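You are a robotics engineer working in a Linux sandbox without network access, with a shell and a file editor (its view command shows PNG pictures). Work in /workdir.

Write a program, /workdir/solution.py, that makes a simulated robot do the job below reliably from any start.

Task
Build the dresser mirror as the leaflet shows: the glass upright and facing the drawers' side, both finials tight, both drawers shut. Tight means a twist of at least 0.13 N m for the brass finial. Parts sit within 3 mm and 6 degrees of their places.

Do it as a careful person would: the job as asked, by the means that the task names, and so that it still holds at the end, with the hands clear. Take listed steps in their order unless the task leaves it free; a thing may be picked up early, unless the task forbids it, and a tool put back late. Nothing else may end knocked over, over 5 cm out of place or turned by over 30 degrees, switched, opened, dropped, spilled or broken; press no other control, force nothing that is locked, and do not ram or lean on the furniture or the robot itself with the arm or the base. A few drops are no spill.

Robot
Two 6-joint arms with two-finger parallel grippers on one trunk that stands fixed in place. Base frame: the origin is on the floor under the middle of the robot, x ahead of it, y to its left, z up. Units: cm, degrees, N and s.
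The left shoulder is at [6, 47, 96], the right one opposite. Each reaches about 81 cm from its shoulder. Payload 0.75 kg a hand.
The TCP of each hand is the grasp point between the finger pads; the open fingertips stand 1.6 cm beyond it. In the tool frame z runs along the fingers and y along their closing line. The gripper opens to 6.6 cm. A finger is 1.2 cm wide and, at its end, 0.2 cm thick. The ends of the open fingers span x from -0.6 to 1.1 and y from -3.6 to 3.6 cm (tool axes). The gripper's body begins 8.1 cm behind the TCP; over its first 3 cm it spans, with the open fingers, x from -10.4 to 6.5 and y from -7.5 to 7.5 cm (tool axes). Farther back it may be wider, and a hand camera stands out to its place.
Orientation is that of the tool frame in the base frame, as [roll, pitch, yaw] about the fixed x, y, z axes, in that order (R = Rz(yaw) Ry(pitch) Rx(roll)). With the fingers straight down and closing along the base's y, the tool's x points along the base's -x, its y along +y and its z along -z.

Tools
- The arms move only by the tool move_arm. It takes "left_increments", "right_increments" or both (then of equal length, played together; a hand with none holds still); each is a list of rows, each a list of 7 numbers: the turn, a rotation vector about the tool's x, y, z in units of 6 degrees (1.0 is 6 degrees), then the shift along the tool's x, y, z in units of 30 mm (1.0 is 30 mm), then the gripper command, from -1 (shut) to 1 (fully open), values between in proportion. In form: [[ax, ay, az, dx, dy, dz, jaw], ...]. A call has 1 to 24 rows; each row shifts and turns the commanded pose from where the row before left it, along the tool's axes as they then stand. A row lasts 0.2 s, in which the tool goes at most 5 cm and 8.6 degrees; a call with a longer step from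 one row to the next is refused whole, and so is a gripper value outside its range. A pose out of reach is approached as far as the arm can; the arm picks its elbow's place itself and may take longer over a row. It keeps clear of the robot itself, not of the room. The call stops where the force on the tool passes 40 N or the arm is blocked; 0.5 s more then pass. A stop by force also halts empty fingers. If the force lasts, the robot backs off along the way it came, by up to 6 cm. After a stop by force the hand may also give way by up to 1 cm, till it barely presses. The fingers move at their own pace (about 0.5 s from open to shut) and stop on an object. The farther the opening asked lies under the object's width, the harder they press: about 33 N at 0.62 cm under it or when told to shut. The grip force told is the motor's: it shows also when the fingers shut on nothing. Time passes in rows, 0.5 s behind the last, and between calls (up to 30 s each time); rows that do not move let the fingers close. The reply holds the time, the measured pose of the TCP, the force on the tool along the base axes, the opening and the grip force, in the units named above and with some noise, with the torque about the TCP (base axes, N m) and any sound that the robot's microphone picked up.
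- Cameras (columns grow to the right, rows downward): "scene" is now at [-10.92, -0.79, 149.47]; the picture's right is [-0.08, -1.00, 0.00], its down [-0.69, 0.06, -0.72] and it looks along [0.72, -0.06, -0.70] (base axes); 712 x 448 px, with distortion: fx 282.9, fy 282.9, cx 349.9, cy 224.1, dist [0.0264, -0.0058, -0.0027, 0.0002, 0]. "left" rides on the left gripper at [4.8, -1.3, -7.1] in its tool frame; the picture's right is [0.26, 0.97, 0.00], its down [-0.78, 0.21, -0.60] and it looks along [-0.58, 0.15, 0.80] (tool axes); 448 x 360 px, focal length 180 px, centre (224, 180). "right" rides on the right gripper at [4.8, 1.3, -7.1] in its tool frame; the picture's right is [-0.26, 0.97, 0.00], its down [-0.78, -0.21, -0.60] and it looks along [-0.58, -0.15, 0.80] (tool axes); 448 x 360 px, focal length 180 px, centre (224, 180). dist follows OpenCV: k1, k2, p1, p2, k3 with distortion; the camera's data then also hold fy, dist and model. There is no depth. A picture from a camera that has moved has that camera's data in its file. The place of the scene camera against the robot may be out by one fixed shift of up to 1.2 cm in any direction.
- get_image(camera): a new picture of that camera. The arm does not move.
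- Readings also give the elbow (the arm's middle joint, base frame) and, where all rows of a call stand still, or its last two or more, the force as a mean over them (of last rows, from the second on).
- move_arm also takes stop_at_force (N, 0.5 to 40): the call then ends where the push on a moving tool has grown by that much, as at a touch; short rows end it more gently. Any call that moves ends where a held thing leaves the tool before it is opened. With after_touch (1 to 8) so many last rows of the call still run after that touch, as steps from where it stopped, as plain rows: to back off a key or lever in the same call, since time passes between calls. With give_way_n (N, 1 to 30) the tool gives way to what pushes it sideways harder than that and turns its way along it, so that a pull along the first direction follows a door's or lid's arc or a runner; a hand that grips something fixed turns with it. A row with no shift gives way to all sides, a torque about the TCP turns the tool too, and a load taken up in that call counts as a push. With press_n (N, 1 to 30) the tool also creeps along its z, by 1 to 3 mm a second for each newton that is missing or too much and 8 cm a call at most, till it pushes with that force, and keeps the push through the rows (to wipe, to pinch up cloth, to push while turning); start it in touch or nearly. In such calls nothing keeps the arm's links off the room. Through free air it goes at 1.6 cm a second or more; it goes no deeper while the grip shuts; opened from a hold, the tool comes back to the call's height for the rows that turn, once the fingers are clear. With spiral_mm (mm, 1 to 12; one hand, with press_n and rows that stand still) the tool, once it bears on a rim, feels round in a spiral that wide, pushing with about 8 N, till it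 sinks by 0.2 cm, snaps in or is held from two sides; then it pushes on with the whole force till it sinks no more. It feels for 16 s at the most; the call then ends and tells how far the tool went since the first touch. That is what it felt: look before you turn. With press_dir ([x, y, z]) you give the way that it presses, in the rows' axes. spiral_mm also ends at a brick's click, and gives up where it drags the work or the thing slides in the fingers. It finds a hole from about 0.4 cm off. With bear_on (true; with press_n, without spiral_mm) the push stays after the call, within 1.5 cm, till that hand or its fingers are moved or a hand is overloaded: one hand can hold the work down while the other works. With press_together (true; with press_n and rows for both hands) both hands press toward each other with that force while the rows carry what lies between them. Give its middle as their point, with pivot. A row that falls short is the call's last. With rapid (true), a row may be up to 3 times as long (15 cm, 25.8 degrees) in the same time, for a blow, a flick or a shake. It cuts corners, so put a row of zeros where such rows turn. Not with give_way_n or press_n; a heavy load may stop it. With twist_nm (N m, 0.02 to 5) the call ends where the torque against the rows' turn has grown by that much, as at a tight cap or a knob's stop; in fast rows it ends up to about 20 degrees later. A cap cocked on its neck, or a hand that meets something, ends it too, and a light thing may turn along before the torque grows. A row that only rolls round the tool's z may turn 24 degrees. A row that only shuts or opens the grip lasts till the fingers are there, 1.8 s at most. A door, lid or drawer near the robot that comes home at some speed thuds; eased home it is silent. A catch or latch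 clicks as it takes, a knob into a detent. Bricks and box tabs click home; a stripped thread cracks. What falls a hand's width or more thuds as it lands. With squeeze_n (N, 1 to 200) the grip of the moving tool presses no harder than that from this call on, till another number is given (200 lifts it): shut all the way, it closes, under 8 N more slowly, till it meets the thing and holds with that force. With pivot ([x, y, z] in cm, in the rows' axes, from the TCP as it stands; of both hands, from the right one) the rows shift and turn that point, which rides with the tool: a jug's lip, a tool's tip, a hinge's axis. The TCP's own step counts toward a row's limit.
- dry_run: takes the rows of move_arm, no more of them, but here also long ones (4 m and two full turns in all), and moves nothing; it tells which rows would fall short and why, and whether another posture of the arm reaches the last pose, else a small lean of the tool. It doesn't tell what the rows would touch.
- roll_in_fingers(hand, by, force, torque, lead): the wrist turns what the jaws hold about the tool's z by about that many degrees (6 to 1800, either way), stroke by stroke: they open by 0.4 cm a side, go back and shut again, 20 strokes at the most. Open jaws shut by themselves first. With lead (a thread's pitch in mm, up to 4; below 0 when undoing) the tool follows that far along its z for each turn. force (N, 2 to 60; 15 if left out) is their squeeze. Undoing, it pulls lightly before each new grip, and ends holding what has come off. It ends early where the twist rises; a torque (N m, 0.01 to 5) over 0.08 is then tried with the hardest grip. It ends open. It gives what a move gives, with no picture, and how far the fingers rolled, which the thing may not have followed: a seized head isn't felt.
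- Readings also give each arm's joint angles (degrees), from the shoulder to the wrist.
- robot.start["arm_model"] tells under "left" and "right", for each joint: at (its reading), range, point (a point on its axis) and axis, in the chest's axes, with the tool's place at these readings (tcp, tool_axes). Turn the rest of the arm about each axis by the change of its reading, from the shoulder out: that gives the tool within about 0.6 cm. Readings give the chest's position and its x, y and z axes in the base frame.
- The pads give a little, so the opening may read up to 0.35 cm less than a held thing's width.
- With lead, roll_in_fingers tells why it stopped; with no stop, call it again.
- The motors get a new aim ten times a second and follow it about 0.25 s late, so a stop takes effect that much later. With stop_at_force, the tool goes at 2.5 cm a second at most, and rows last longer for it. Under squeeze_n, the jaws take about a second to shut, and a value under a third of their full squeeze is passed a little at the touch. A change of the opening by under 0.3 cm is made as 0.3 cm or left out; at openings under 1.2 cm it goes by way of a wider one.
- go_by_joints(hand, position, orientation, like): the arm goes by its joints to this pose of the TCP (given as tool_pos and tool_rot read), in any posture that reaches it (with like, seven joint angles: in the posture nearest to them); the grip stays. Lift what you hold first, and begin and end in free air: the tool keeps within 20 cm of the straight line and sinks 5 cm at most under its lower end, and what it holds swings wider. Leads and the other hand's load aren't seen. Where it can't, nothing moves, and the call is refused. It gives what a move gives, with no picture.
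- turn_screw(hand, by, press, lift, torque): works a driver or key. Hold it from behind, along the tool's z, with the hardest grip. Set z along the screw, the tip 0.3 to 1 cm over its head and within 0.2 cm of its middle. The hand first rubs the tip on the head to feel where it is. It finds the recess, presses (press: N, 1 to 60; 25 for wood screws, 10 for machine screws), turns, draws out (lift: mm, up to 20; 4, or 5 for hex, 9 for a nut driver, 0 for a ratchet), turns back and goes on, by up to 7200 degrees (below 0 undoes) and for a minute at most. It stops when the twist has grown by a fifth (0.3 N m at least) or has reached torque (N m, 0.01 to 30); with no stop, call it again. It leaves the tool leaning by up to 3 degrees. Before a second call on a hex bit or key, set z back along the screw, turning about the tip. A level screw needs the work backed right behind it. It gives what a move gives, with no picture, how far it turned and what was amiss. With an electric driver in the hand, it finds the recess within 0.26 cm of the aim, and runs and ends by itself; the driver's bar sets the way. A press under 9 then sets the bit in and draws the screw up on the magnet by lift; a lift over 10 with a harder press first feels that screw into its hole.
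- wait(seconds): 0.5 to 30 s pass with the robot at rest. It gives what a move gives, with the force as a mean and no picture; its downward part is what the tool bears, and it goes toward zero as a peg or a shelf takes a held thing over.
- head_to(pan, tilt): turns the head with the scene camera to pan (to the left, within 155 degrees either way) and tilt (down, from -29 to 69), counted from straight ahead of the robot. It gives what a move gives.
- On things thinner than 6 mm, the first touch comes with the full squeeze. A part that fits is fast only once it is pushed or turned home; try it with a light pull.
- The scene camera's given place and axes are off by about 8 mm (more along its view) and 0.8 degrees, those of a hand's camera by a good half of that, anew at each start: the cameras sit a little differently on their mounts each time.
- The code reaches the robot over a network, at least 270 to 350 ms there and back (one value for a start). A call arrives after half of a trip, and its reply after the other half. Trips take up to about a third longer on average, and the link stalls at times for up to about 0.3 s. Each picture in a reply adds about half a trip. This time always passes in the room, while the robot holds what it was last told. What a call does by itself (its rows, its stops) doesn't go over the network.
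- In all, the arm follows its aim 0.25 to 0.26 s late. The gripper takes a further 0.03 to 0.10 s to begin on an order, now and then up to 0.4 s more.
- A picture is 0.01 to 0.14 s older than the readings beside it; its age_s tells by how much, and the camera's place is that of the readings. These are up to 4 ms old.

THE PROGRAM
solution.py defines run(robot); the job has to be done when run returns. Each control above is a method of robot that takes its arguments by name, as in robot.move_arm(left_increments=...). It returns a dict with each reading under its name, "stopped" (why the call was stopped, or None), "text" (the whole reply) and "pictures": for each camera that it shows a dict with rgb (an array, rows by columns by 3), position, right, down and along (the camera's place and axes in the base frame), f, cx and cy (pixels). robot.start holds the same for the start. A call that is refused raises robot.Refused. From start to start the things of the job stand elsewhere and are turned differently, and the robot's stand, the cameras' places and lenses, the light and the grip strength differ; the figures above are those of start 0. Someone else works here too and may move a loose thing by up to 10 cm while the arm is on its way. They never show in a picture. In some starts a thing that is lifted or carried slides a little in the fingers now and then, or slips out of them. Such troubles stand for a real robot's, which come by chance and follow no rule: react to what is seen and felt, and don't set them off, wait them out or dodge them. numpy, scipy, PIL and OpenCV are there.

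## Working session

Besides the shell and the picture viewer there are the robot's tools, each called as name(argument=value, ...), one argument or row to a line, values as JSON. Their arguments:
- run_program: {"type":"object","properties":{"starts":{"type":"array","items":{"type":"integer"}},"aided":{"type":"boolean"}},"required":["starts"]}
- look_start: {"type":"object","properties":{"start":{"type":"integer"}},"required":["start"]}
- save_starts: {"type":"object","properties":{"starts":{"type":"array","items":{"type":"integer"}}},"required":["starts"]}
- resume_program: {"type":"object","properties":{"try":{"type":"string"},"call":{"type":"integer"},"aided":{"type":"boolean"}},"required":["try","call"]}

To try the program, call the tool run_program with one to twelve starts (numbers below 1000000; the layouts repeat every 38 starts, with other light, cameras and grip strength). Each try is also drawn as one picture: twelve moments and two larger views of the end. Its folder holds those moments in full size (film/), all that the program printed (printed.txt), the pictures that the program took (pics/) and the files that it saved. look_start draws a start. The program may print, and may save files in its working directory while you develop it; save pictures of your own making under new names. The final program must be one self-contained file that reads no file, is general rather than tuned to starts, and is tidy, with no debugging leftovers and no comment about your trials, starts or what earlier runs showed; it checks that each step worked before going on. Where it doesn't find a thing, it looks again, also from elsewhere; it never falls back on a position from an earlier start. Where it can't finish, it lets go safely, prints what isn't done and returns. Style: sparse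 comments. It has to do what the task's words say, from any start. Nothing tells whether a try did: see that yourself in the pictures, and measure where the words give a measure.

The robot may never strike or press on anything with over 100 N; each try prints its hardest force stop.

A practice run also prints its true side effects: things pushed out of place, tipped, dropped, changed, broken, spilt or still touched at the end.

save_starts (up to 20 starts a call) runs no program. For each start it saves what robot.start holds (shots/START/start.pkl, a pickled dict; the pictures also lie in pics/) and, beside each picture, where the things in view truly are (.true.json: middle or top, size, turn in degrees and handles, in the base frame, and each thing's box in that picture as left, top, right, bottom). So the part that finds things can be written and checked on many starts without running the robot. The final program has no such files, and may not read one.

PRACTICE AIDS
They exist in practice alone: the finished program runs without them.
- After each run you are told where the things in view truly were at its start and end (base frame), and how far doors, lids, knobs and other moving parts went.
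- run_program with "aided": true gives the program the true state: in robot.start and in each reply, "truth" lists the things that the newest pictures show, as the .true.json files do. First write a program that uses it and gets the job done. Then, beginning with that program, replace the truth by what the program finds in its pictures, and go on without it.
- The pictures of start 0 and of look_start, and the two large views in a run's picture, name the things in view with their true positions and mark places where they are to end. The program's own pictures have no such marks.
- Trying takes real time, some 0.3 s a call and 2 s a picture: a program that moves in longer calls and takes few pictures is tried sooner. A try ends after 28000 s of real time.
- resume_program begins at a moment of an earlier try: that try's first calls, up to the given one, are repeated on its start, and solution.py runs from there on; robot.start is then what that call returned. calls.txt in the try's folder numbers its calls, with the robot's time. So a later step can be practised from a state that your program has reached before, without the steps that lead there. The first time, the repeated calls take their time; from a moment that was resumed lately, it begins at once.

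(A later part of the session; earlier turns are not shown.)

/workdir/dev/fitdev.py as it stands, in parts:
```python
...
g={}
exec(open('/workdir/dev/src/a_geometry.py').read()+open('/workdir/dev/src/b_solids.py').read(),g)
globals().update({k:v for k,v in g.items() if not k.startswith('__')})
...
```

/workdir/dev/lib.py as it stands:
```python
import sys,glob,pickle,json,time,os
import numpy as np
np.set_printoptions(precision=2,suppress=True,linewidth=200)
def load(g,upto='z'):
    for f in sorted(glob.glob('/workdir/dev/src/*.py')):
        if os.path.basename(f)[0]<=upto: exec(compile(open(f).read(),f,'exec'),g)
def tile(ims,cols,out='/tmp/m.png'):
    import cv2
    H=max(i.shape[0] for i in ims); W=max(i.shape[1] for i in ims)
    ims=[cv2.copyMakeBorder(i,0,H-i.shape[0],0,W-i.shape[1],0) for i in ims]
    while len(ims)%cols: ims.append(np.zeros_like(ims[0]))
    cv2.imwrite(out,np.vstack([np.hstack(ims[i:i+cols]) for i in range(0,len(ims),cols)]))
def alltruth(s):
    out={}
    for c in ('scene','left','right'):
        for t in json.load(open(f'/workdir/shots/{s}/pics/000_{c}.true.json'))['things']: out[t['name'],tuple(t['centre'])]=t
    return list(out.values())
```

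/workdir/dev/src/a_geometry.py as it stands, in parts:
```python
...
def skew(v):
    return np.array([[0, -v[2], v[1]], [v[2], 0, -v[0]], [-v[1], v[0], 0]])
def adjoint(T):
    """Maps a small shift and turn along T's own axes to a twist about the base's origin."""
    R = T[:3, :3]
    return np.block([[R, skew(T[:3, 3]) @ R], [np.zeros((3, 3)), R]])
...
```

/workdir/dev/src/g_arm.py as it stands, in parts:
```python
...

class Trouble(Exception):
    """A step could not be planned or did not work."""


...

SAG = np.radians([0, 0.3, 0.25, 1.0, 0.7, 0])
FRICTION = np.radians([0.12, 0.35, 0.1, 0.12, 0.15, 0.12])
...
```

View /workdir/start0/pics/000_scene.png

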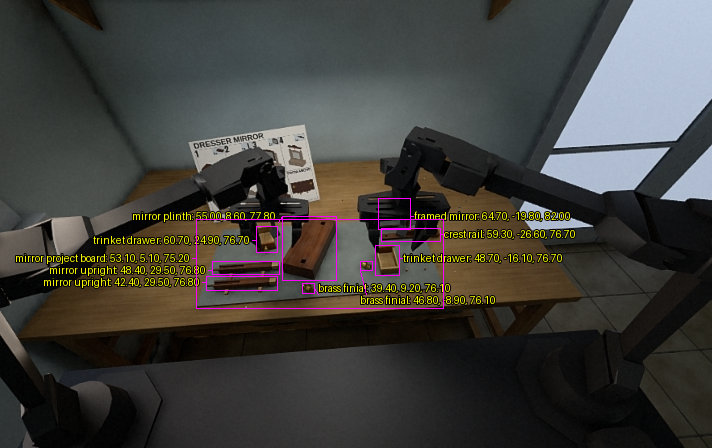

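```bash
cd /workdir; cat /tmp/tab.py; python3 /tmp/tab.py; cat dev/mont.py; cat shots/0/pics/000_scene.true.json | head -c 2500
```

```text
import json,glob
for s in range(38):
    T={}
    seen=set()
    out=[]
    for c in ['scene','left','right']:
        try: d=json.load(open(f'shots/{s}/pics/000_{c}.true.json'))
        except: continue
        for t in d['things']:
            k=(t['name'],tuple(t['centre']))
            if k in seen: continue
            seen.add(k); out.append(t)
    out.sort(key=lambda t:t['name'])
    print(s,' | '.join(f"{t['name'].split()[-1][:4]} {t['centre'][0]:.0f},{t['centre'][1]:.0f},{t['centre'][2]:.1f} y{t['yaw']:.0f} t{t['tilt']}" for t in out))
    print('     sizes', {t['name'].split()[-1]:t['size'] for t in out})
0 fini 39,9,76.1 y47 t90 | fini 47,-9,76.1 y-115 t90 | rail 59,-27,76.7 y91 t0 | mirr 65,-20,82.0 y-90 t0 | plin 55,9,77.8 y160 t0 | boar 53,5,75.2 y-90 t0 | upri 42,30,76.8 y-64 t90 | upri 48,30,76.8 y-64 t90 | draw 61,25,76.7 y-80 t0 | draw 49,-16,76.7 y92 t0
     sizes {'finial': [2.4, 2.4, 3.7], 'rail': [20.8, 2.4, 3.6], 'mirror': [16.4, 1.4, 14.2], 'plinth': [22.4, 10.4, 5.8], 'board': [74.0, 32.0, 2.5], 'upright': [2.2, 2.0, 20.9], 'drawer': [6.4, 10.7, 3.6]}
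1 fini 34,-26,76.1 y-110 t90 | fini 36,-31,76.1 y179 t90 | rail 47,-34,76.7 y-79 t0 | mirr 58,-25,82.0 y-90 t0 | plin 52,0,77.8 y-90 t0 | boar 47,0,75.2 y-90 t0 | upri 36,24,76.8 y-56 t90 | upri 42,24,76.8 y-56 t90 | draw 54,21,76.7 y23 t0 | draw 37,-11,76.7 y-154 t0
     sizes {'finial': [2.4, 2.4, 3.7], 'rail': [20.8, 2.4, 3.6], 'mirror': [16.4, 1.4, 14.2], 'plinth': [22.4, 10.4, 5.8], 'board': [74.0, 32.0, 2.5], 'upright': [2.2, 2.0, 20.9], 'drawer': [6.4, 10.7, 3.6]}
2 fini 32,-19,76.1 y33 t90 | fini 32,-13,76.1 y-37 t90 | rail 48,-19,76.7 y89 t0 | mirr 58,-20,82.0 y-90 t0 | plin 52,5,77.8 y-90 t0 | boar 47,5,75.2 y-90 t0 | upri 36,29,76.8 y-57 t90 | upri 42,29,76.8 y-57 t90 | draw 59,27,76.7 y-121 t0 | draw 34,-2,76.7 y60 t0
     sizes {'finial': [2.4, 2.4, 3.7], 'rail': [20.8, 2.4, 3.6], 'mirror': [16.4, 1.4, 14.2], 'plinth': [22.4, 10.4, 5.8], 'board': [74.0, 32.0, 2.5], 'upright': [2.2, 2.0, 20.9], 'drawer': [6.4, 10.7, 3.6]}
3 fini 40,7,76.1 y105 t90 | fini 48,-22,76.1 y-29 t90 | rail 58,-10,76.7 y74 t0 | mirr 65,-19,82.0 y-88 t0 | plin 57,9,77.8 y-166 t0 | boar 53,5,75.2 y-88 t0 | upri 41,30,76.8 y-45 t90 | upri 47,30,76.8 y-45 t90 | draw 60,28,76.7 y58 t0 | draw 38,-24,76.7 y-4 t0
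     sizes {'finial': [2.4, 2.4, 3.7], 'rail': [20.8, 2.4, 3.6], 'mirror': [16.4, 1.4, 14.2], 'plinth': [22.4, 10.4, 5.8], 'board': [74.0, 32.0, 2.5], 'upright': [2.2, 2.0, 20.9], 'drawer': [6.4, 10.7, 3.6]}
4 fini 31,-31,76.1 y-2 t90 | fini 43,-10,76.1 y88 t90 | rail 40,-23,76.7 y-172 t0 | mirr 58,-25,82.0 y-92 t0 | plin 52,-0,77.8 y-92 t0 | boar 47,-0,75.2 y-92 t0 | upri 37,25,76.8 y-54 t90 | upri 43,24,76.8 y-54 t90 | draw 58,25,76.7 y105 t0 | draw 35,2,76.7 y-90 t0
     sizes {'finial': [2.4, 2.4, 3.7], 'rail': [20.8, 2.4, 3.6], 'mirror': [16.4, 1.4, 14.2], 'plinth': [22.4, 10.4, 5.8], 'board': [74.0, 32.0, 2.5], 'upright': [2.2, 2.0, 20.9], 'drawer': [6.4, 10.7, 3.6]}
5 fini 37,12,76.1 y9 t90 | fini 37,-16,76.1 y-28 t90 | rail 57,-17,76.7 y106 t0 | mirr 64,-15,82.0 y-90 t0 | plin 57,10,77.8 y-90 t0 | boar 52,10,75.2 y-90 t0 | upri 42,34,76.8 y-54 t90 | upri 48,34,76.8 y-54 t90 | draw 62,32,76.7 y31 t0 | draw 40,-5,76.7 y74 t0
     sizes {'finial': [2.4, 2.4, 3.7], 'rail': [20.8, 2.4, 3.6], 'mirror': [16.4, 1.4, 14.2], 'plinth': [22.4, 10.4, 5.8], 'board': [74.0, 32.0, 2.5], 'upright': [2.2, 2.0, 20.9], 'drawer': [6.4, 10.7, 3.6]}
6 fini 46,-6,76.1 y-17 t90 | fini 57,-28,76.1 y106 t90 | rail 52,-20,76.7 y-93 t0 | mirr 61,-20,82.0 y-93 t0 | plin 56,5,77.8 y-93 t0 | boar 51,5,75.2 y-93 t0 | upri 42,30,76.8 y-43 t90 | upri 48,30,76.8 y-43 t90 | draw 58,25,76.7 y-15 t0 | draw 41,-12,76.7 y-93 t0
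     sizes {'finial': [2.4, 2.4, 3.7], 'rail': [20.8, 2.4, 3.6], 'mirror': [16.4, 1.4, 14.2], 'plinth': [22.4, 10.4, 5.8], 'board': [74.0, 32.0, 2.5], 'upright': [2.2, 2.0, 20.9], 'drawer': [6.4, 10.7, 3.6]}
7 fini 32,-10,76.1 y-53 t90 | fini 33,3,76.1 y62 t90 | rail 48,-19,76.7 y104 t0 | mirr 58,-10,82.0 y-90 t0 | plin 50,13,77.8 y-157 t0 | boar 47,15,75.2 y-90 t0 | upri 36,39,76.8 y-70 t90 | upri 42,39,76.8 y-70 t90 | draw 60,34,76.7 y152 t0 | draw 38,-4,76.7 y-90 t0
     sizes {'finial': [2.4, 2.4, 3.7], 'rail': [20.8, 2.4, 3.6], 'mirror': [16.4, 1.4, 14.2], 'plinth': [22.4, 10.4, 5.8], 'board': [74.0, 32.0, 2.5], 'upright': [2.2, 2.0, 20.9], 'drawer': [6.4, 10.7, 3.6]}
8 fini 52,-14,76.1 y-91 t90 | fini 38,-31,76.1 y-162 t90 | rail 55,-33,76.7 y-122 t0 | mirr 64,-24,82.0 y-89 t0 | plin 57,1,77.8 y-89 t0 | boar 52,1,75.2 y-89 t0 | upri 42,25,76.8 y-47 t90 | upri 48,25,76.8 y-47 t90 | draw 65,26,76.7 y19 t0 | draw 41,-11,76.7 y64 t0
     sizes {'finial': [2.4, 2.4, 3.7], 'rail': [20.8, 2.4, 3.6], 'mirror': [16.4, 1.4, 14.2], 'plinth': [22.4, 10.4, 5.8], 'board': [74.0, 32.0, 2.5], 'upright': [2.2, 2.0, 20.9], 'drawer': [6.4, 10.7, 3.6]}
9 fini 48,-28,76.1 y36 t90 | fini 39,-26,76.1 y-15 t90 | rail 50,-18,76.7 y179 t0 | mirr 65,-20,82.0 y-88 t0 | plin 58,5,77.8 y-88 t0 | boar 53,5,75.2 y-88 t0 | upri 42,29,76.8 y-51 t90 | upri 48,29,76.8 y-51 t90 | draw 66,29,76.7 y-169 t0 | draw 41,-8,76.7 y-130 t0
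     sizes {'finial': [2.4, 2.4, 3.7], 'rail': [20.8, 2.4, 3.6], 'mirror': [16.4, 1.4, 14.2], 'plinth': [22.4, 10.4, 5.8], 'board': [74.0, 32.0, 2.5], 'upright': [2.2, 2.0, 20.9], 'drawer': [6.4, 10.7, 3.6]}
10 fini 40,11,76.1 y-91 t90 | fini 49,-8,76.1 y70 t90 | rail 54,-15,76.7 y-91 t0 | mirr 63,-15,82.0 y-91 t0 | plin 55,9,77.8 y-6 t0 | boar 52,10,75.2 y-91 t0 | upri 42,35,76.8 y-58 t90 | upri 48,35,76.8 y-58 t90 | draw 61,25,76.7 y-174 t0 | draw 41,-8,76.7 y149 t0
     sizes {'finial': [2.4, 2.4, 3.7], 'rail': [20.8, 2.4, 3.6], 'mirror': [16.4, 1.4, 14.2], 'plinth': [22.4, 10.4, 5.8], 'board': [74.0, 32.0, 2.5], 'upright': [2.2, 2.0, 20.9], 'drawer': [6.4, 10.7, 3.6]}
11 fini 34,7,76.1 y-4 t90 | fini 42,-27,76.1 y-53 t90 | rail 48,-18,76.7 y-93 t0 | mirr 56,-19,82.0 y-93 t0 | plin 51,6,77.8 y-93 t0 | boar 46,7,75.2 y-93 t0 | upri 37,32,76.8 y-49 t90 | upri 43,31,76.8 y-49 t90 | draw 54,26,76.7 y-63 t0 | draw 39,-13,76.7 y-98 t0
     sizes {'finial': [2.4, 2.4, 3.7], 'rail': [20.8, 2.4, 3.6], 'mirror': [16.4, 1.4, 14.2], 'plinth': [22.4, 10.4, 5.8], 'board': [74.0, 32.0, 2.5], 'upright': [2.2, 2.0, 20.9], 'drawer': [6.4, 10.7, 3.6]}
12 fini 31,-19,76.1 y-170 t90 | fini 32,-23,76.1 y-172 t90 | rail 48,-20,76.7 y-91 t0 | mirr 58,-20,82.0 y-91 t0 | plin 50,2,77.8 y-25 t0 | boar 46,5,75.2 y-91 t0 | upri 36,30,76.8 y-71 t90 | upri 42,30,76.8 y-71 t90 | draw 53,29,76.7 y16 t0 | draw 37,-13,76.7 y-91 t0
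     sizes {'finial': [2.4, 2.4, 3.7], 'rail': [20.8, 2.4, 3.6], 'mirror': [16.4, 1.4, 14.2], 'plinth': [22.4, 10.4, 5.8], 'board': [74.0, 32.0, 2.5], 'upright': [2.2, 2.0, 20.9], 'drawer': [6.4, 10.7, 3.6]}
13 fini 40,-34,76.1 y-106 t90 | fini 37,-38,76.1 y-147 t90 | rail 54,-30,76.7 y-90 t0 | mirr 64,-30,82.0 y-90 t0 | plin 57,-5,77.8 y-90 t0 | boar 52,-5,75.2 y-90 t0 | upri 42,20,76.8 y-55 t90 | upri 48,20,76.8 y-55 t90 | draw 64,22,76.7 y117 t0 | draw 41,-21,76.7 y-108 t0
     sizes {'finial': [2.4, 2.4, 3.7], 'rail': [20.8, 2.4, 3.6], 'mirror': [16.4, 1.4, 14.2], 'plinth': [22.4, 10.4, 5.8], 'board': [74.0, 32.0, 2.5], 'upright': [2.2, 2.0, 20.9], 'drawer': [6.4, 10.7, 3.6]}
14 fini 36,6,76.1 y-22 t90 | fini 37,-31,76.1 y-108 t90 | rail 50,-24,76.7 y-90 t0 | mirr 59,-24,82.0 y-90 t0 | plin 52,1,77.8 y-90 t0 | boar 47,1,75.2 y-90 t0 | upri 36,25,76.8 y-50 t90 | upri 42,26,76.8 y-50 t90 | draw 58,23,76.7 y155 t0 | draw 34,-22,76.7 y14 t0
     sizes {'finial': [2.4, 2.4, 3.7], 'rail': [20.8, 2.4, 3.6], 'mirror': [16.4, 1.4, 14.2], 'plinth': [22.4, 10.4, 5.8], 'board': [74.0, 32.0, 2.5], 'upright': [2.2, 2.0, 20.9], 'drawer': [6.4, 10.7, 3.6]}
15 fini 43,4,76.1 y166 t90 | fini 43,-33,76.1 y14 t90 | rail 56,-20,76.7 y123 t0 | mirr 69,-25,82.0 y-90 t0 | plin 60,3,77.8 y6 t0 | boar 57,0,75.2 y-90 t0 | upri 46,25,76.8 y-80 t90 | upri 52,25,76.8 y-80 t90 | draw 64,23,76.7 y-117 t0 | draw 42,-23,76.7 y-28 t0
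     sizes {'finial': [2.4, 2.4, 3.7], 'rail': [20.8, 2.4, 3.6], 'mirror': [16.4, 1.4, 14.2], 'plinth': [22.4, 10.4, 5.8], 'board': [74.0, 32.0, 2.5], 'upright': [2.2, 2.0, 20.9], 'drawer': [6.4, 10.7, 3.6]}
16 fini 32,-21,76.1 y3 t90 | fini 51,-27,76.1 y52 t90 | rail 33,4,76.7 y111 t0 | mirr 59,-19,82.0 y-89 t0 | plin 52,6,77.8 y-89 t0 | boar 47,6,75.2 y-89 t0 | upri 36,30,76.8 y-53 t90 | upri 42,30,76.8 y-53 t90 | draw 54,28,76.7 y29 t0 | draw 34,-14,76.7 y-90 t0
     sizes {'finial': [2.4, 2.4, 3.7], 'rail': [20.8, 2.4, 3.6], 'mirror': [16.4, 1.4, 14.2], 'plinth': [22.4, 10.4, 5.8], 'board': [74.0, 32.0, 2.5], 'upright': [2.2, 2.0, 20.9], 'drawer': [6.4, 10.7, 3.6]}
17 fini 38,16,76.1 y-36 t90 | fini 40,-18,76.1 y-175 t90 | rail 58,-16,76.7 y82 t0 | mirr 64,-10,82.0 y-90 t0 | plin 57,15,77.8 y-90 t0 | boar 52,15,75.2 y-90 t0 | upri 42,39,76.8 y-51 t90 | upri 48,39,76.8 y-51 t90 | draw 59,41,76.7 y9 t0 | draw 45,-8,76.7 y-119 t0
     sizes {'finial': [2.4, 2.4, 3.7], 'rail': [20.8, 2.4, 3.6], 'mirror': [16.4, 1.4, 14.2], 'plinth': [22.4, 10.4, 5.8], 'board': [74.0, 32.0, 2.5], 'upright': [2.2, 2.0, 20.9], 'drawer': [6.4, 10.7, 3.6]}
18 fini 38,-19,76.1 y64 t90 | fini 42,-5,76.1 y-132 t90 | rail 55,-19,76.7 y-90 t0 | mirr 64,-19,82.0 y-90 t0 | plin 57,6,77.8 y-90 t0 | boar 52,6,75.2 y-90 t0 | upri 42,30,76.8 y-51 t90 | upri 48,30,76.8 y-51 t90 | draw 65,26,76.7 y18 t0 | draw 43,-13,76.7 y-90 t0
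     sizes {'finial': [2.4, 2.4, 3.7], 'rail': [20.8, 2.4, 3.6], 'mirror': [16.4, 1.4, 14.2], 'plinth': [22.4, 10.4, 5.8], 'board': [74.0, 32.0, 2.5], 'upright': [2.2, 2.0, 20.9], 'drawer': [6.4, 10.7, 3.6]}
19 fini 29,-5,76.1 y-13 t90 | fini 28,-23,76.1 y123 t90 | rail 46,-20,76.7 y-73 t0 | mirr 54,-22,82.0 y-91 t0 | plin 47,4,77.8 y-170 t0 | boar 43,3,75.2 y-91 t0 | upri 32,28,76.8 y-62 t90 | upri 38,28,76.8 y-62 t90 | draw 50,21,76.7 y47 t0 | draw 33,-16,76.7 y-79 t0
     sizes {'finial': [2.4, 2.4, 3.7], 'rail': [20.8, 2.4, 3.6], 'mirror': [16.4, 1.4, 14.2], 'plinth': [22.4, 10.4, 5.8], 'board': [74.0, 32.0, 2.5], 'upright': [2.2, 2.0, 20.9], 'drawer': [6.4, 10.7, 3.6]}
20 fini 41,-17,76.1 y-56 t90 | fini 38,-10,76.1 y-175 t90 | rail 55,-9,76.7 y-88 t0 | mirr 64,-8,82.0 y-88 t0 | plin 56,16,77.8 y-88 t0 | boar 52,16,75.2 y-88 t0 | upri 40,40,76.8 y-52 t90 | upri 46,41,76.8 y-52 t90 | draw 64,38,76.7 y161 t0 | draw 38,15,76.7 y168 t0
     sizes {'finial': [2.4, 2.4, 3.7], 'rail': [20.8, 2.4, 3.6], 'mirror': [16.4, 1.4, 14.2], 'plinth': [22.4, 10.4, 5.8], 'board': [74.0, 32.0, 2.5], 'upright': [2.2, 2.0, 20.9], 'drawer': [6.4, 10.7, 3.6]}
21 fini 34,-32,76.1 y123 t90 | fini 32,-17,76.1 y84 t90 | rail 49,-28,76.7 y-54 t0 | mirr 58,-30,82.0 y-90 t0 | plin 52,-5,77.8 y-90 t0 | boar 47,-5,75.2 y-90 t0 | upri 36,19,76.8 y-57 t90 | upri 42,19,76.8 y-57 t90 | draw 53,20,76.7 y94 t0 | draw 32,-2,76.7 y85 t0
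     sizes {'finial': [2.4, 2.4, 3.7], 'rail': [20.8, 2.4, 3.6], 'mirror': [16.4, 1.4, 14.2], 'plinth': [22.4, 10.4, 5.8], 'board': [74.0, 32.0, 2.5], 'upright': [2.2, 2.0, 20.9], 'drawer': [6.4, 10.7, 3.6]}
22 fini 28,-4,76.1 y118 t90 | fini 42,-16,76.1 y-46 t90 | rail 45,-34,76.7 y123 t0 | mirr 54,-25,82.0 y-90 t0 | plin 45,3,77.8 y-179 t0 | boar 42,0,75.2 y-90 t0 | upri 32,24,76.8 y-54 t90 | upri 38,24,76.8 y-54 t90 | draw 54,25,76.7 y-92 t0 | draw 32,-13,76.7 y61 t0
     sizes {'finial': [2.4, 2.4, 3.7], 'rail': [20.8, 2.4, 3.6], 'mirror': [16.4, 1.4, 14.2], 'plinth': [22.4, 10.4, 5.8], 'board': [74.0, 32.0, 2.5], 'upright': [2.2, 2.0, 20.9], 'drawer': [6.4, 10.7, 3.6]}
23 fini 27,-6,76.1 y57 t90 | fini 36,-20,76.1 y162 t90 | rail 44,-20,76.7 y-90 t0 | mirr 54,-20,82.0 y-90 t0 | plin 47,5,77.8 y-90 t0 | boar 42,5,75.2 y-90 t0 | upri 32,29,76.8 y-49 t90 | upri 38,29,76.8 y-49 t90 | draw 53,31,76.7 y53 t0 | draw 33,-14,76.7 y-90 t0
     sizes {'finial': [2.4, 2.4, 3.7], 'rail': [20.8, 2.4, 3.6], 'mirror': [16.4, 1.4, 14.2], 'plinth': [22.4, 10.4, 5.8], 'board': [74.0, 32.0, 2.5], 'upright': [2.2, 2.0, 20.9], 'drawer': [6.4, 10.7, 3.6]}
24 fini 32,-8,76.1 y-102 t90 | fini 41,-24,76.1 y34 t90 | rail 47,-24,76.7 y-90 t0 | mirr 56,-25,82.0 y-90 t0 | plin 50,0,77.8 y-90 t0 | boar 44,0,75.2 y-90 t0 | upri 34,25,76.8 y-45 t90 | upri 40,25,76.8 y-45 t90 | draw 56,26,76.7 y-116 t0 | draw 39,-11,76.7 y178 t0
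     sizes {'finial': [2.4, 2.4, 3.7], 'rail': [20.8, 2.4, 3.6], 'mirror': [16.4, 1.4, 14.2], 'plinth': [22.4, 10.4, 5.8], 'board': [74.0, 32.0, 2.5], 'upright': [2.2, 2.0, 20.9], 'drawer': [6.4, 10.7, 3.6]}
25 fini 34,-15,76.1 y76 t90 | rail 34,14,76.7 y99 t0 | mirr 60,-10,82.0 y-89 t0 | plin 51,7,77.8 y7 t0 | boar 48,15,75.2 y-89 t0 | upri 37,39,76.8 y-75 t90 | upri 43,39,76.8 y-75 t90 | draw 55,41,76.7 y-92 t0 | draw 40,-5,76.7 y83 t0
     sizes {'finial': [2.4, 2.4, 3.7], 'rail': [20.8, 2.4, 3.6], 'mirror': [16.4, 1.4, 14.2], 'plinth': [22.4, 10.4, 5.8], 'board': [74.0, 32.0, 2.5], 'upright': [2.2, 2.0, 20.9], 'drawer': [6.4, 10.7, 3.6]}
26 fini 43,-5,76.1 y-128 t90 | fini 37,-2,76.1 y-59 t90 | rail 55,-18,76.7 y-90 t0 | mirr 64,-18,82.0 y-90 t0 | plin 56,15,77.8 y88 t0 | boar 52,7,75.2 y-90 t0 | upri 42,32,76.8 y-53 t90 | upri 48,31,76.8 y-53 t90 | draw 64,31,76.7 y-90 t0 | draw 40,-14,76.7 y87 t0
     sizes {'finial': [2.4, 2.4, 3.7], 'rail': [20.8, 2.4, 3.6], 'mirror': [16.4, 1.4, 14.2], 'plinth': [22.4, 10.4, 5.8], 'board': [74.0, 32.0, 2.5], 'upright': [2.2, 2.0, 20.9], 'drawer': [6.4, 10.7, 3.6]}
27 fini 32,-15,76.1 y-41 t90 | fini 33,-27,76.1 y-13 t90 | rail 47,-27,76.7 y-29 t0 | mirr 59,-28,82.0 y-90 t0 | plin 53,-3,77.8 y-90 t0 | boar 48,-3,75.2 y-90 t0 | upri 37,21,76.8 y-58 t90 | upri 43,21,76.8 y-58 t90 | draw 56,20,76.7 y75 t0 | draw 36,-4,76.7 y155 t0
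     sizes {'finial': [2.4, 2.4, 3.7], 'rail': [20.8, 2.4, 3.6], 'mirror': [16.4, 1.4, 14.2], 'plinth': [22.4, 10.4, 5.8], 'board': [74.0, 32.0, 2.5], 'upright': [2.2, 2.0, 20.9], 'drawer': [6.4, 10.7, 3.6]}
28 fini 38,-4,76.1 y57 t90 | fini 44,-5,76.1 y127 t90 | rail 50,-15,76.7 y-90 t0 | mirr 58,-15,82.0 y-90 t0 | plin 52,10,77.8 y-90 t0 | boar 47,10,75.2 y-90 t0 | upri 36,34,76.8 y-45 t90 | upri 42,34,76.8 y-45 t90 | draw 59,28,76.7 y-3 t0 | draw 31,-10,76.7 y177 t0
     sizes {'finial': [2.4, 2.4, 3.7], 'rail': [20.8, 2.4, 3.6], 'mirror': [16.4, 1.4, 14.2], 'plinth': [22.4, 10.4, 5.8], 'board': [74.0, 32.0, 2.5], 'upright': [2.2, 2.0, 20.9], 'drawer': [6.4, 10.7, 3.6]}
29 fini 34,2,76.1 y27 t90 | fini 38,-6,76.1 y86 t90 | rail 50,-29,76.7 y86 t0 | mirr 58,-20,82.0 y-90 t0 | plin 53,9,77.8 y-169 t0 | boar 47,5,75.2 y-90 t0 | upri 36,30,76.8 y-46 t90 | upri 42,30,76.8 y-46 t90 | draw 53,31,76.7 y-150 t0 | draw 31,-18,76.7 y15 t0
     sizes {'finial': [2.4, 2.4, 3.7], 'rail': [20.8, 2.4, 3.6], 'mirror': [16.4, 1.4, 14.2], 'plinth': [22.4, 10.4, 5.8], 'board': [74.0, 32.0, 2.5], 'upright': [2.2, 2.0, 20.9], 'drawer': [6.4, 10.7, 3.6]}
30 fini 30,-18,76.1 y-79 t90 | fini 41,-8,76.1 y173 t90 | rail 48,-23,76.7 y-89 t0 | mirr 54,-14,82.0 y-91 t0 | plin 45,14,77.8 y-177 t0 | boar 43,11,75.2 y-91 t0 | upri 32,35,76.8 y-65 t90 | upri 38,35,76.8 y-65 t90 | draw 50,32,76.7 y-130 t0 | draw 33,0,76.7 y-80 t0
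     sizes {'finial': [2.4, 2.4, 3.7], 'rail': [20.8, 2.4, 3.6], 'mirror': [16.4, 1.4, 14.2], 'plinth': [22.4, 10.4, 5.8], 'board': [74.0, 32.0, 2.5], 'upright': [2.2, 2.0, 20.9], 'drawer': [6.4, 10.7, 3.6]}
31 fini 34,-17,76.1 y113 t90 | fini 51,1,76.1 y3 t90 | rail 40,-5,76.7 y8 t0 | mirr 56,-10,82.0 y-92 t0 | plin 50,22,77.8 y-92 t0 | boar 46,16,75.2 y-92 t0 | upri 36,40,76.8 y-46 t90 | upri 42,40,76.8 y-46 t90 | draw 66,16,76.3 y129 t5 | draw 36,4,76.7 y90 t0
     sizes {'finial': [2.4, 2.4, 3.7], 'rail': [20.8, 2.4, 3.6], 'mirror': [16.4, 1.4, 14.2], 'plinth': [22.4, 10.4, 5.8], 'board': [74.0, 32.0, 2.5], 'upright': [2.2, 2.0, 20.9], 'drawer': [6.4, 10.7, 3.6]}
32 fini 40,-22,76.1 y-15 t90 | fini 46,-22,76.1 y166 t90 | rail 43,-13,76.7 y30 t0 | mirr 64,-19,82.0 y-89 t0 | plin 57,6,77.8 y-89 t0 | boar 52,6,75.2 y-89 t0 | upri 41,30,76.8 y-54 t90 | upri 47,30,76.8 y-54 t90 | draw 63,28,76.7 y-150 t0 | draw 38,8,76.7 y8 t0
     sizes {'finial': [2.4, 2.4, 3.7], 'rail': [20.8, 2.4, 3.6], 'mirror': [16.4, 1.4, 14.2], 'plinth': [22.4, 10.4, 5.8], 'board': [74.0, 32.0, 2.5], 'upright': [2.2, 2.0, 20.9], 'drawer': [6.4, 10.7, 3.6]}
33 fini 41,-18,76.1 y124 t90 | fini 42,2,76.1 y-30 t90 | rail 49,-14,76.7 y-89 t0 | mirr 58,-14,82.0 y-89 t0 | leaf 79,37,87.3 y-99 t0 | plin 51,11,77.8 y-89 t0 | boar 46,11,75.2 y-89 t0 | upri 35,36,76.8 y-43 t90 | upri 41,36,76.8 y-43 t90 | draw 58,30,76.7 y-133 t0 | draw 34,7,76.7 y-8 t0
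     sizes {'finial': [2.4, 2.4, 3.7], 'rail': [20.8, 2.4, 3.6], 'mirror': [16.4, 1.4, 14.2], 'leaflet': [42.0, 19.3, 26.5], 'plinth': [22.4, 10.4, 5.8], 'board': [74.0, 32.0, 2.5], 'upright': [2.2, 2.0, 20.9], 'drawer': [6.4, 10.7, 3.6]}
34 fini 34,6,76.1 y-8 t90 | fini 31,-15,76.1 y42 t90 | rail 50,-10,76.7 y-90 t0 | mirr 58,-10,82.0 y-90 t0 | plin 52,15,77.8 y-90 t0 | boar 47,15,75.2 y-90 t0 | upri 36,39,76.8 y-57 t90 | upri 42,39,76.8 y-57 t90 | draw 66,20,76.3 y119 t6 | draw 31,15,76.7 y166 t0
     sizes {'finial': [2.4, 2.4, 3.7], 'rail': [20.8, 2.4, 3.6], 'mirror': [16.4, 1.4, 14.2], 'plinth': [22.4, 10.4, 5.8], 'board': [74.0, 32.0, 2.5], 'upright': [2.2, 2.0, 20.9], 'drawer': [6.4, 10.7, 3.6]}
35 fini 39,-21,76.1 y-138 t90 | fini 27,-13,76.1 y-52 t90 | rail 50,-38,76.7 y-93 t0 | mirr 54,-30,82.0 y-90 t0 | plin 47,-5,77.8 y-90 t0 | boar 42,-5,75.2 y-90 t0 | upri 32,20,76.8 y-46 t90 | upri 38,20,76.8 y-46 t90 | draw 49,14,76.7 y-94 t0 | draw 30,-2,76.7 y-16 t0
     sizes {'finial': [2.4, 2.4, 3.7], 'rail': [20.8, 2.4, 3.6], 'mirror': [16.4, 1.4, 14.2], 'plinth': [22.4, 10.4, 5.8], 'board': [74.0, 32.0, 2.5], 'upright': [2.2, 2.0, 20.9], 'drawer': [6.4, 10.7, 3.6]}
36 fini 40,-6,76.1 y1 t90 | fini 35,-27,76.1 y62 t90 | rail 51,-20,76.7 y-88 t0 | mirr 60,-20,82.0 y-88 t0 | plin 52,9,77.8 y92 t0 | boar 48,5,75.2 y-88 t0 | upri 36,29,76.8 y-47 t90 | upri 42,29,76.8 y-47 t90 | draw 59,32,76.7 y169 t0 | draw 33,5,76.7 y-152 t0
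     sizes {'finial': [2.4, 2.4, 3.7], 'rail': [20.8, 2.4, 3.6], 'mirror': [16.4, 1.4, 14.2], 'plinth': [22.4, 10.4, 5.8], 'board': [74.0, 32.0, 2.5], 'upright': [2.2, 2.0, 20.9], 'drawer': [6.4, 10.7, 3.6]}
37 fini 42,-17,76.1 y90 t90 | fini 38,-30,76.1 y27 t90 | rail 54,-24,76.7 y-89 t0 | mirr 63,-24,82.0 y-89 t0 | plin 56,-6,77.8 y4 t0 | boar 51,1,75.2 y-89 t0 | upri 40,25,76.8 y-60 t90 | upri 46,25,76.8 y-60 t90 | draw 59,24,76.7 y-3 t0 | draw 37,-6,76.7 y-28 t0
     sizes {'finial': [2.4, 2.4, 3.7], 'rail': [20.8, 2.4, 3.6], 'mirror': [16.4, 1.4, 14.2], 'plinth': [22.4, 10.4, 5.8], 'board': [74.0, 32.0, 2.5], 'upright': [2.2, 2.0, 20.9], 'drawer': [6.4, 10.7, 3.6]}
import sys,cv2,numpy as np
def mont(files,out,cols=2,scale=2.0,flip=False,gamma=0.7):
    ims=[]
    for f in files:
        im=cv2.imread(f) if isinstance(f,str) else f
        if im is None: continue
        if flip: im=im[::-1,::-1]
        im=cv2.resize(im,None,fx=scale,fy=scale,interpolation=cv2.INTER_CUBIC)
        im=(255*(im/255.)**gamma).astype(np.uint8)
        if isinstance(f,str): cv2.putText(im,f.split('/')[-1],(5,15),0,.5,(0,255,255),1)
        ims.append(im)
    H=max(i.shape[0] for i in ims); W=max(i.shape[1] for i in ims)
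    ims=[cv2.copyMakeBorder(i,0,H-i.shape[0],0,W-i.shape[1],0) for i in ims]
    while len(ims)%cols: ims.append(np.zeros_like(ims[0]))
    cv2.imwrite(out,np.vstack([np.hstack(ims[i:i+cols]) for i in range(0,len(ims),cols)]))
if __name__=='__main__':
    mont(sys.argv[4:],'/tmp/m.png',int(sys.argv[1]),float(sys.argv[2]),sys.argv[3]=='1')
{"time_s": 0.0, "things": [{"name": "mirror plinth", "centre": [55.0, 8.6, 77.8], "size": [22.4, 10.4, 5.8], "yaw": 160.0, "tilt": 0, "foot_top_z": [74.9, 80.7], "box": [282, 216, 336, 280]}, {"name": "mirror upright", "centre": [42.4, 29.5, 76.8], "size": [2.2, 2.0, 20.9], "yaw": -64.0, "tilt": 90, "foot_top_z": [75.7, 77.9], "box": [206, 276, 277, 290]}, {"name": "trinket drawer", "centre": [60.7, 24.9, 76.7], "size": [6.4, 10.7, 3.6], "yaw": -80.0, "tilt": 0, "foot_top_z": [74.9, 78.5], "box": [256, 226, 277, 252]}, {"name": "mirror upright", "centre": [48.4, 29.5, 76.8], "size": [2.2, 2.0, 20.9], "yaw": -64.0, "tilt": 90, "foot_top_z": [75.7, 77.9], "box": [212, 261, 279, 274]}, {"name": "trinket drawer", "centre": [48.7, -16.1, 76.7], "size": [6.4, 10.7, 3.6], "yaw": 92.0, "tilt": 0, "foot_top_z": [74.9, 78.5], "box": [375, 245, 399, 275]}, {"name": "framed mirror", "centre": [64.7, -19.8, 82.0], "size": [16.4, 1.4, 14.2], "yaw": -90.0, "tilt": 0, "foot_top_z": [74.9, 89.1], "box": [378, 198, 410, 229]}, {"name": "crest rail", "centre": [59.3, -26.6, 76.7], "size": [20.8, 2.4, 3.6], "yaw": 91.0, "tilt": 0, "foot_top_z": [74.9, 78.5], "box": [381, 228, 440, 241]}, {"name": "brass finial", "centre": [39.4, 9.2, 76.1], "size": [2.4, 2.4, 3.7], "yaw": 47.0, "tilt": 90, "foot_top_z": [74.9, 77.3], "box": [302, 283, 314, 293]}, {"name": "brass finial", "centre": [46.8, -8.9, 76.1], "size": [2.4, 2.4, 3.7], "yaw": -115.0, "tilt": 90, "foot_top_z":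 [74.9, 77.3], "box": [360, 261, 372, 270]}, {"name": "mirror project board", "centre": [53.1, 5.1, 75.2], "size": [74.0, 32.0, 2.5], "yaw": -90.0, "tilt": 0, "foot_top_z": [74.0, 76.5], "box": [196, 219, 443, 308]}]}
```

```bash
cd /workdir/dev; python3 - <<'E'
import re
p='src/g_arm.py'; s=open(p).read()
s=s[:s.index('SAG = np.radians')].rstrip()+'\n\n\n'
s=s.replace('''class Trouble(Exception):''','''SAG = np.radians([0, 0.48, 0.3, 1.5, 0.8, 0])
FRICTION = np.radians([0.12, 0.32, 0.3, 0.13, 0.18, 0.1])
LOAD_FRICTION = np.radians([0, 0.28, 0, 0, 0, 0])


class Trouble(Exception):''')
open(p,'w').write(s)
p='src/a_geometry.py'; s=open(p).read()
s=s.replace("[-v[1], v[0], 0]])\ndef adjoint","[-v[1], v[0], 0]])\n\n\ndef adjoint").rstrip()+'''


def shifts(points):
    T = np.tile(np.eye(4), np.shape(points)[:-1] + (1, 1))
    T[..., :3, 3] = points
    return T


'''
open(p,'w').write(s)
p='src/c_parts.py'; s=open(p).read().rstrip()+'\n\n\n'; open(p,'w').write(s)
p='src/e_vision.py'; s=open(p).read().rstrip()+'\n\n\n'; open(p,'w').write(s)
E
python3 - <<'E'
import pickle,numpy as np,cv2,sys
sys.path.insert(0,'/workdir/dev')
from lib import *
log,pics=pickle.load(open('/workdir/runs/008_start6/log.pkl','rb'))
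print(len(pics),pics[0][2].keys())
print(pics[0][2]['text'])
ims=[p[3]['rgb'][...,::-1] for p in pics if p[0]=='a']
tile([cv2.resize((255*(i/255.)**.7).astype(np.uint8),None,fx=.8,fy=.8) for i in ims[:18:1][::2]+ims[1:6:2]],4)
E
```

```text
38 dict_keys(['stopped', 'text', 'taken', 'truth'])
taken
```

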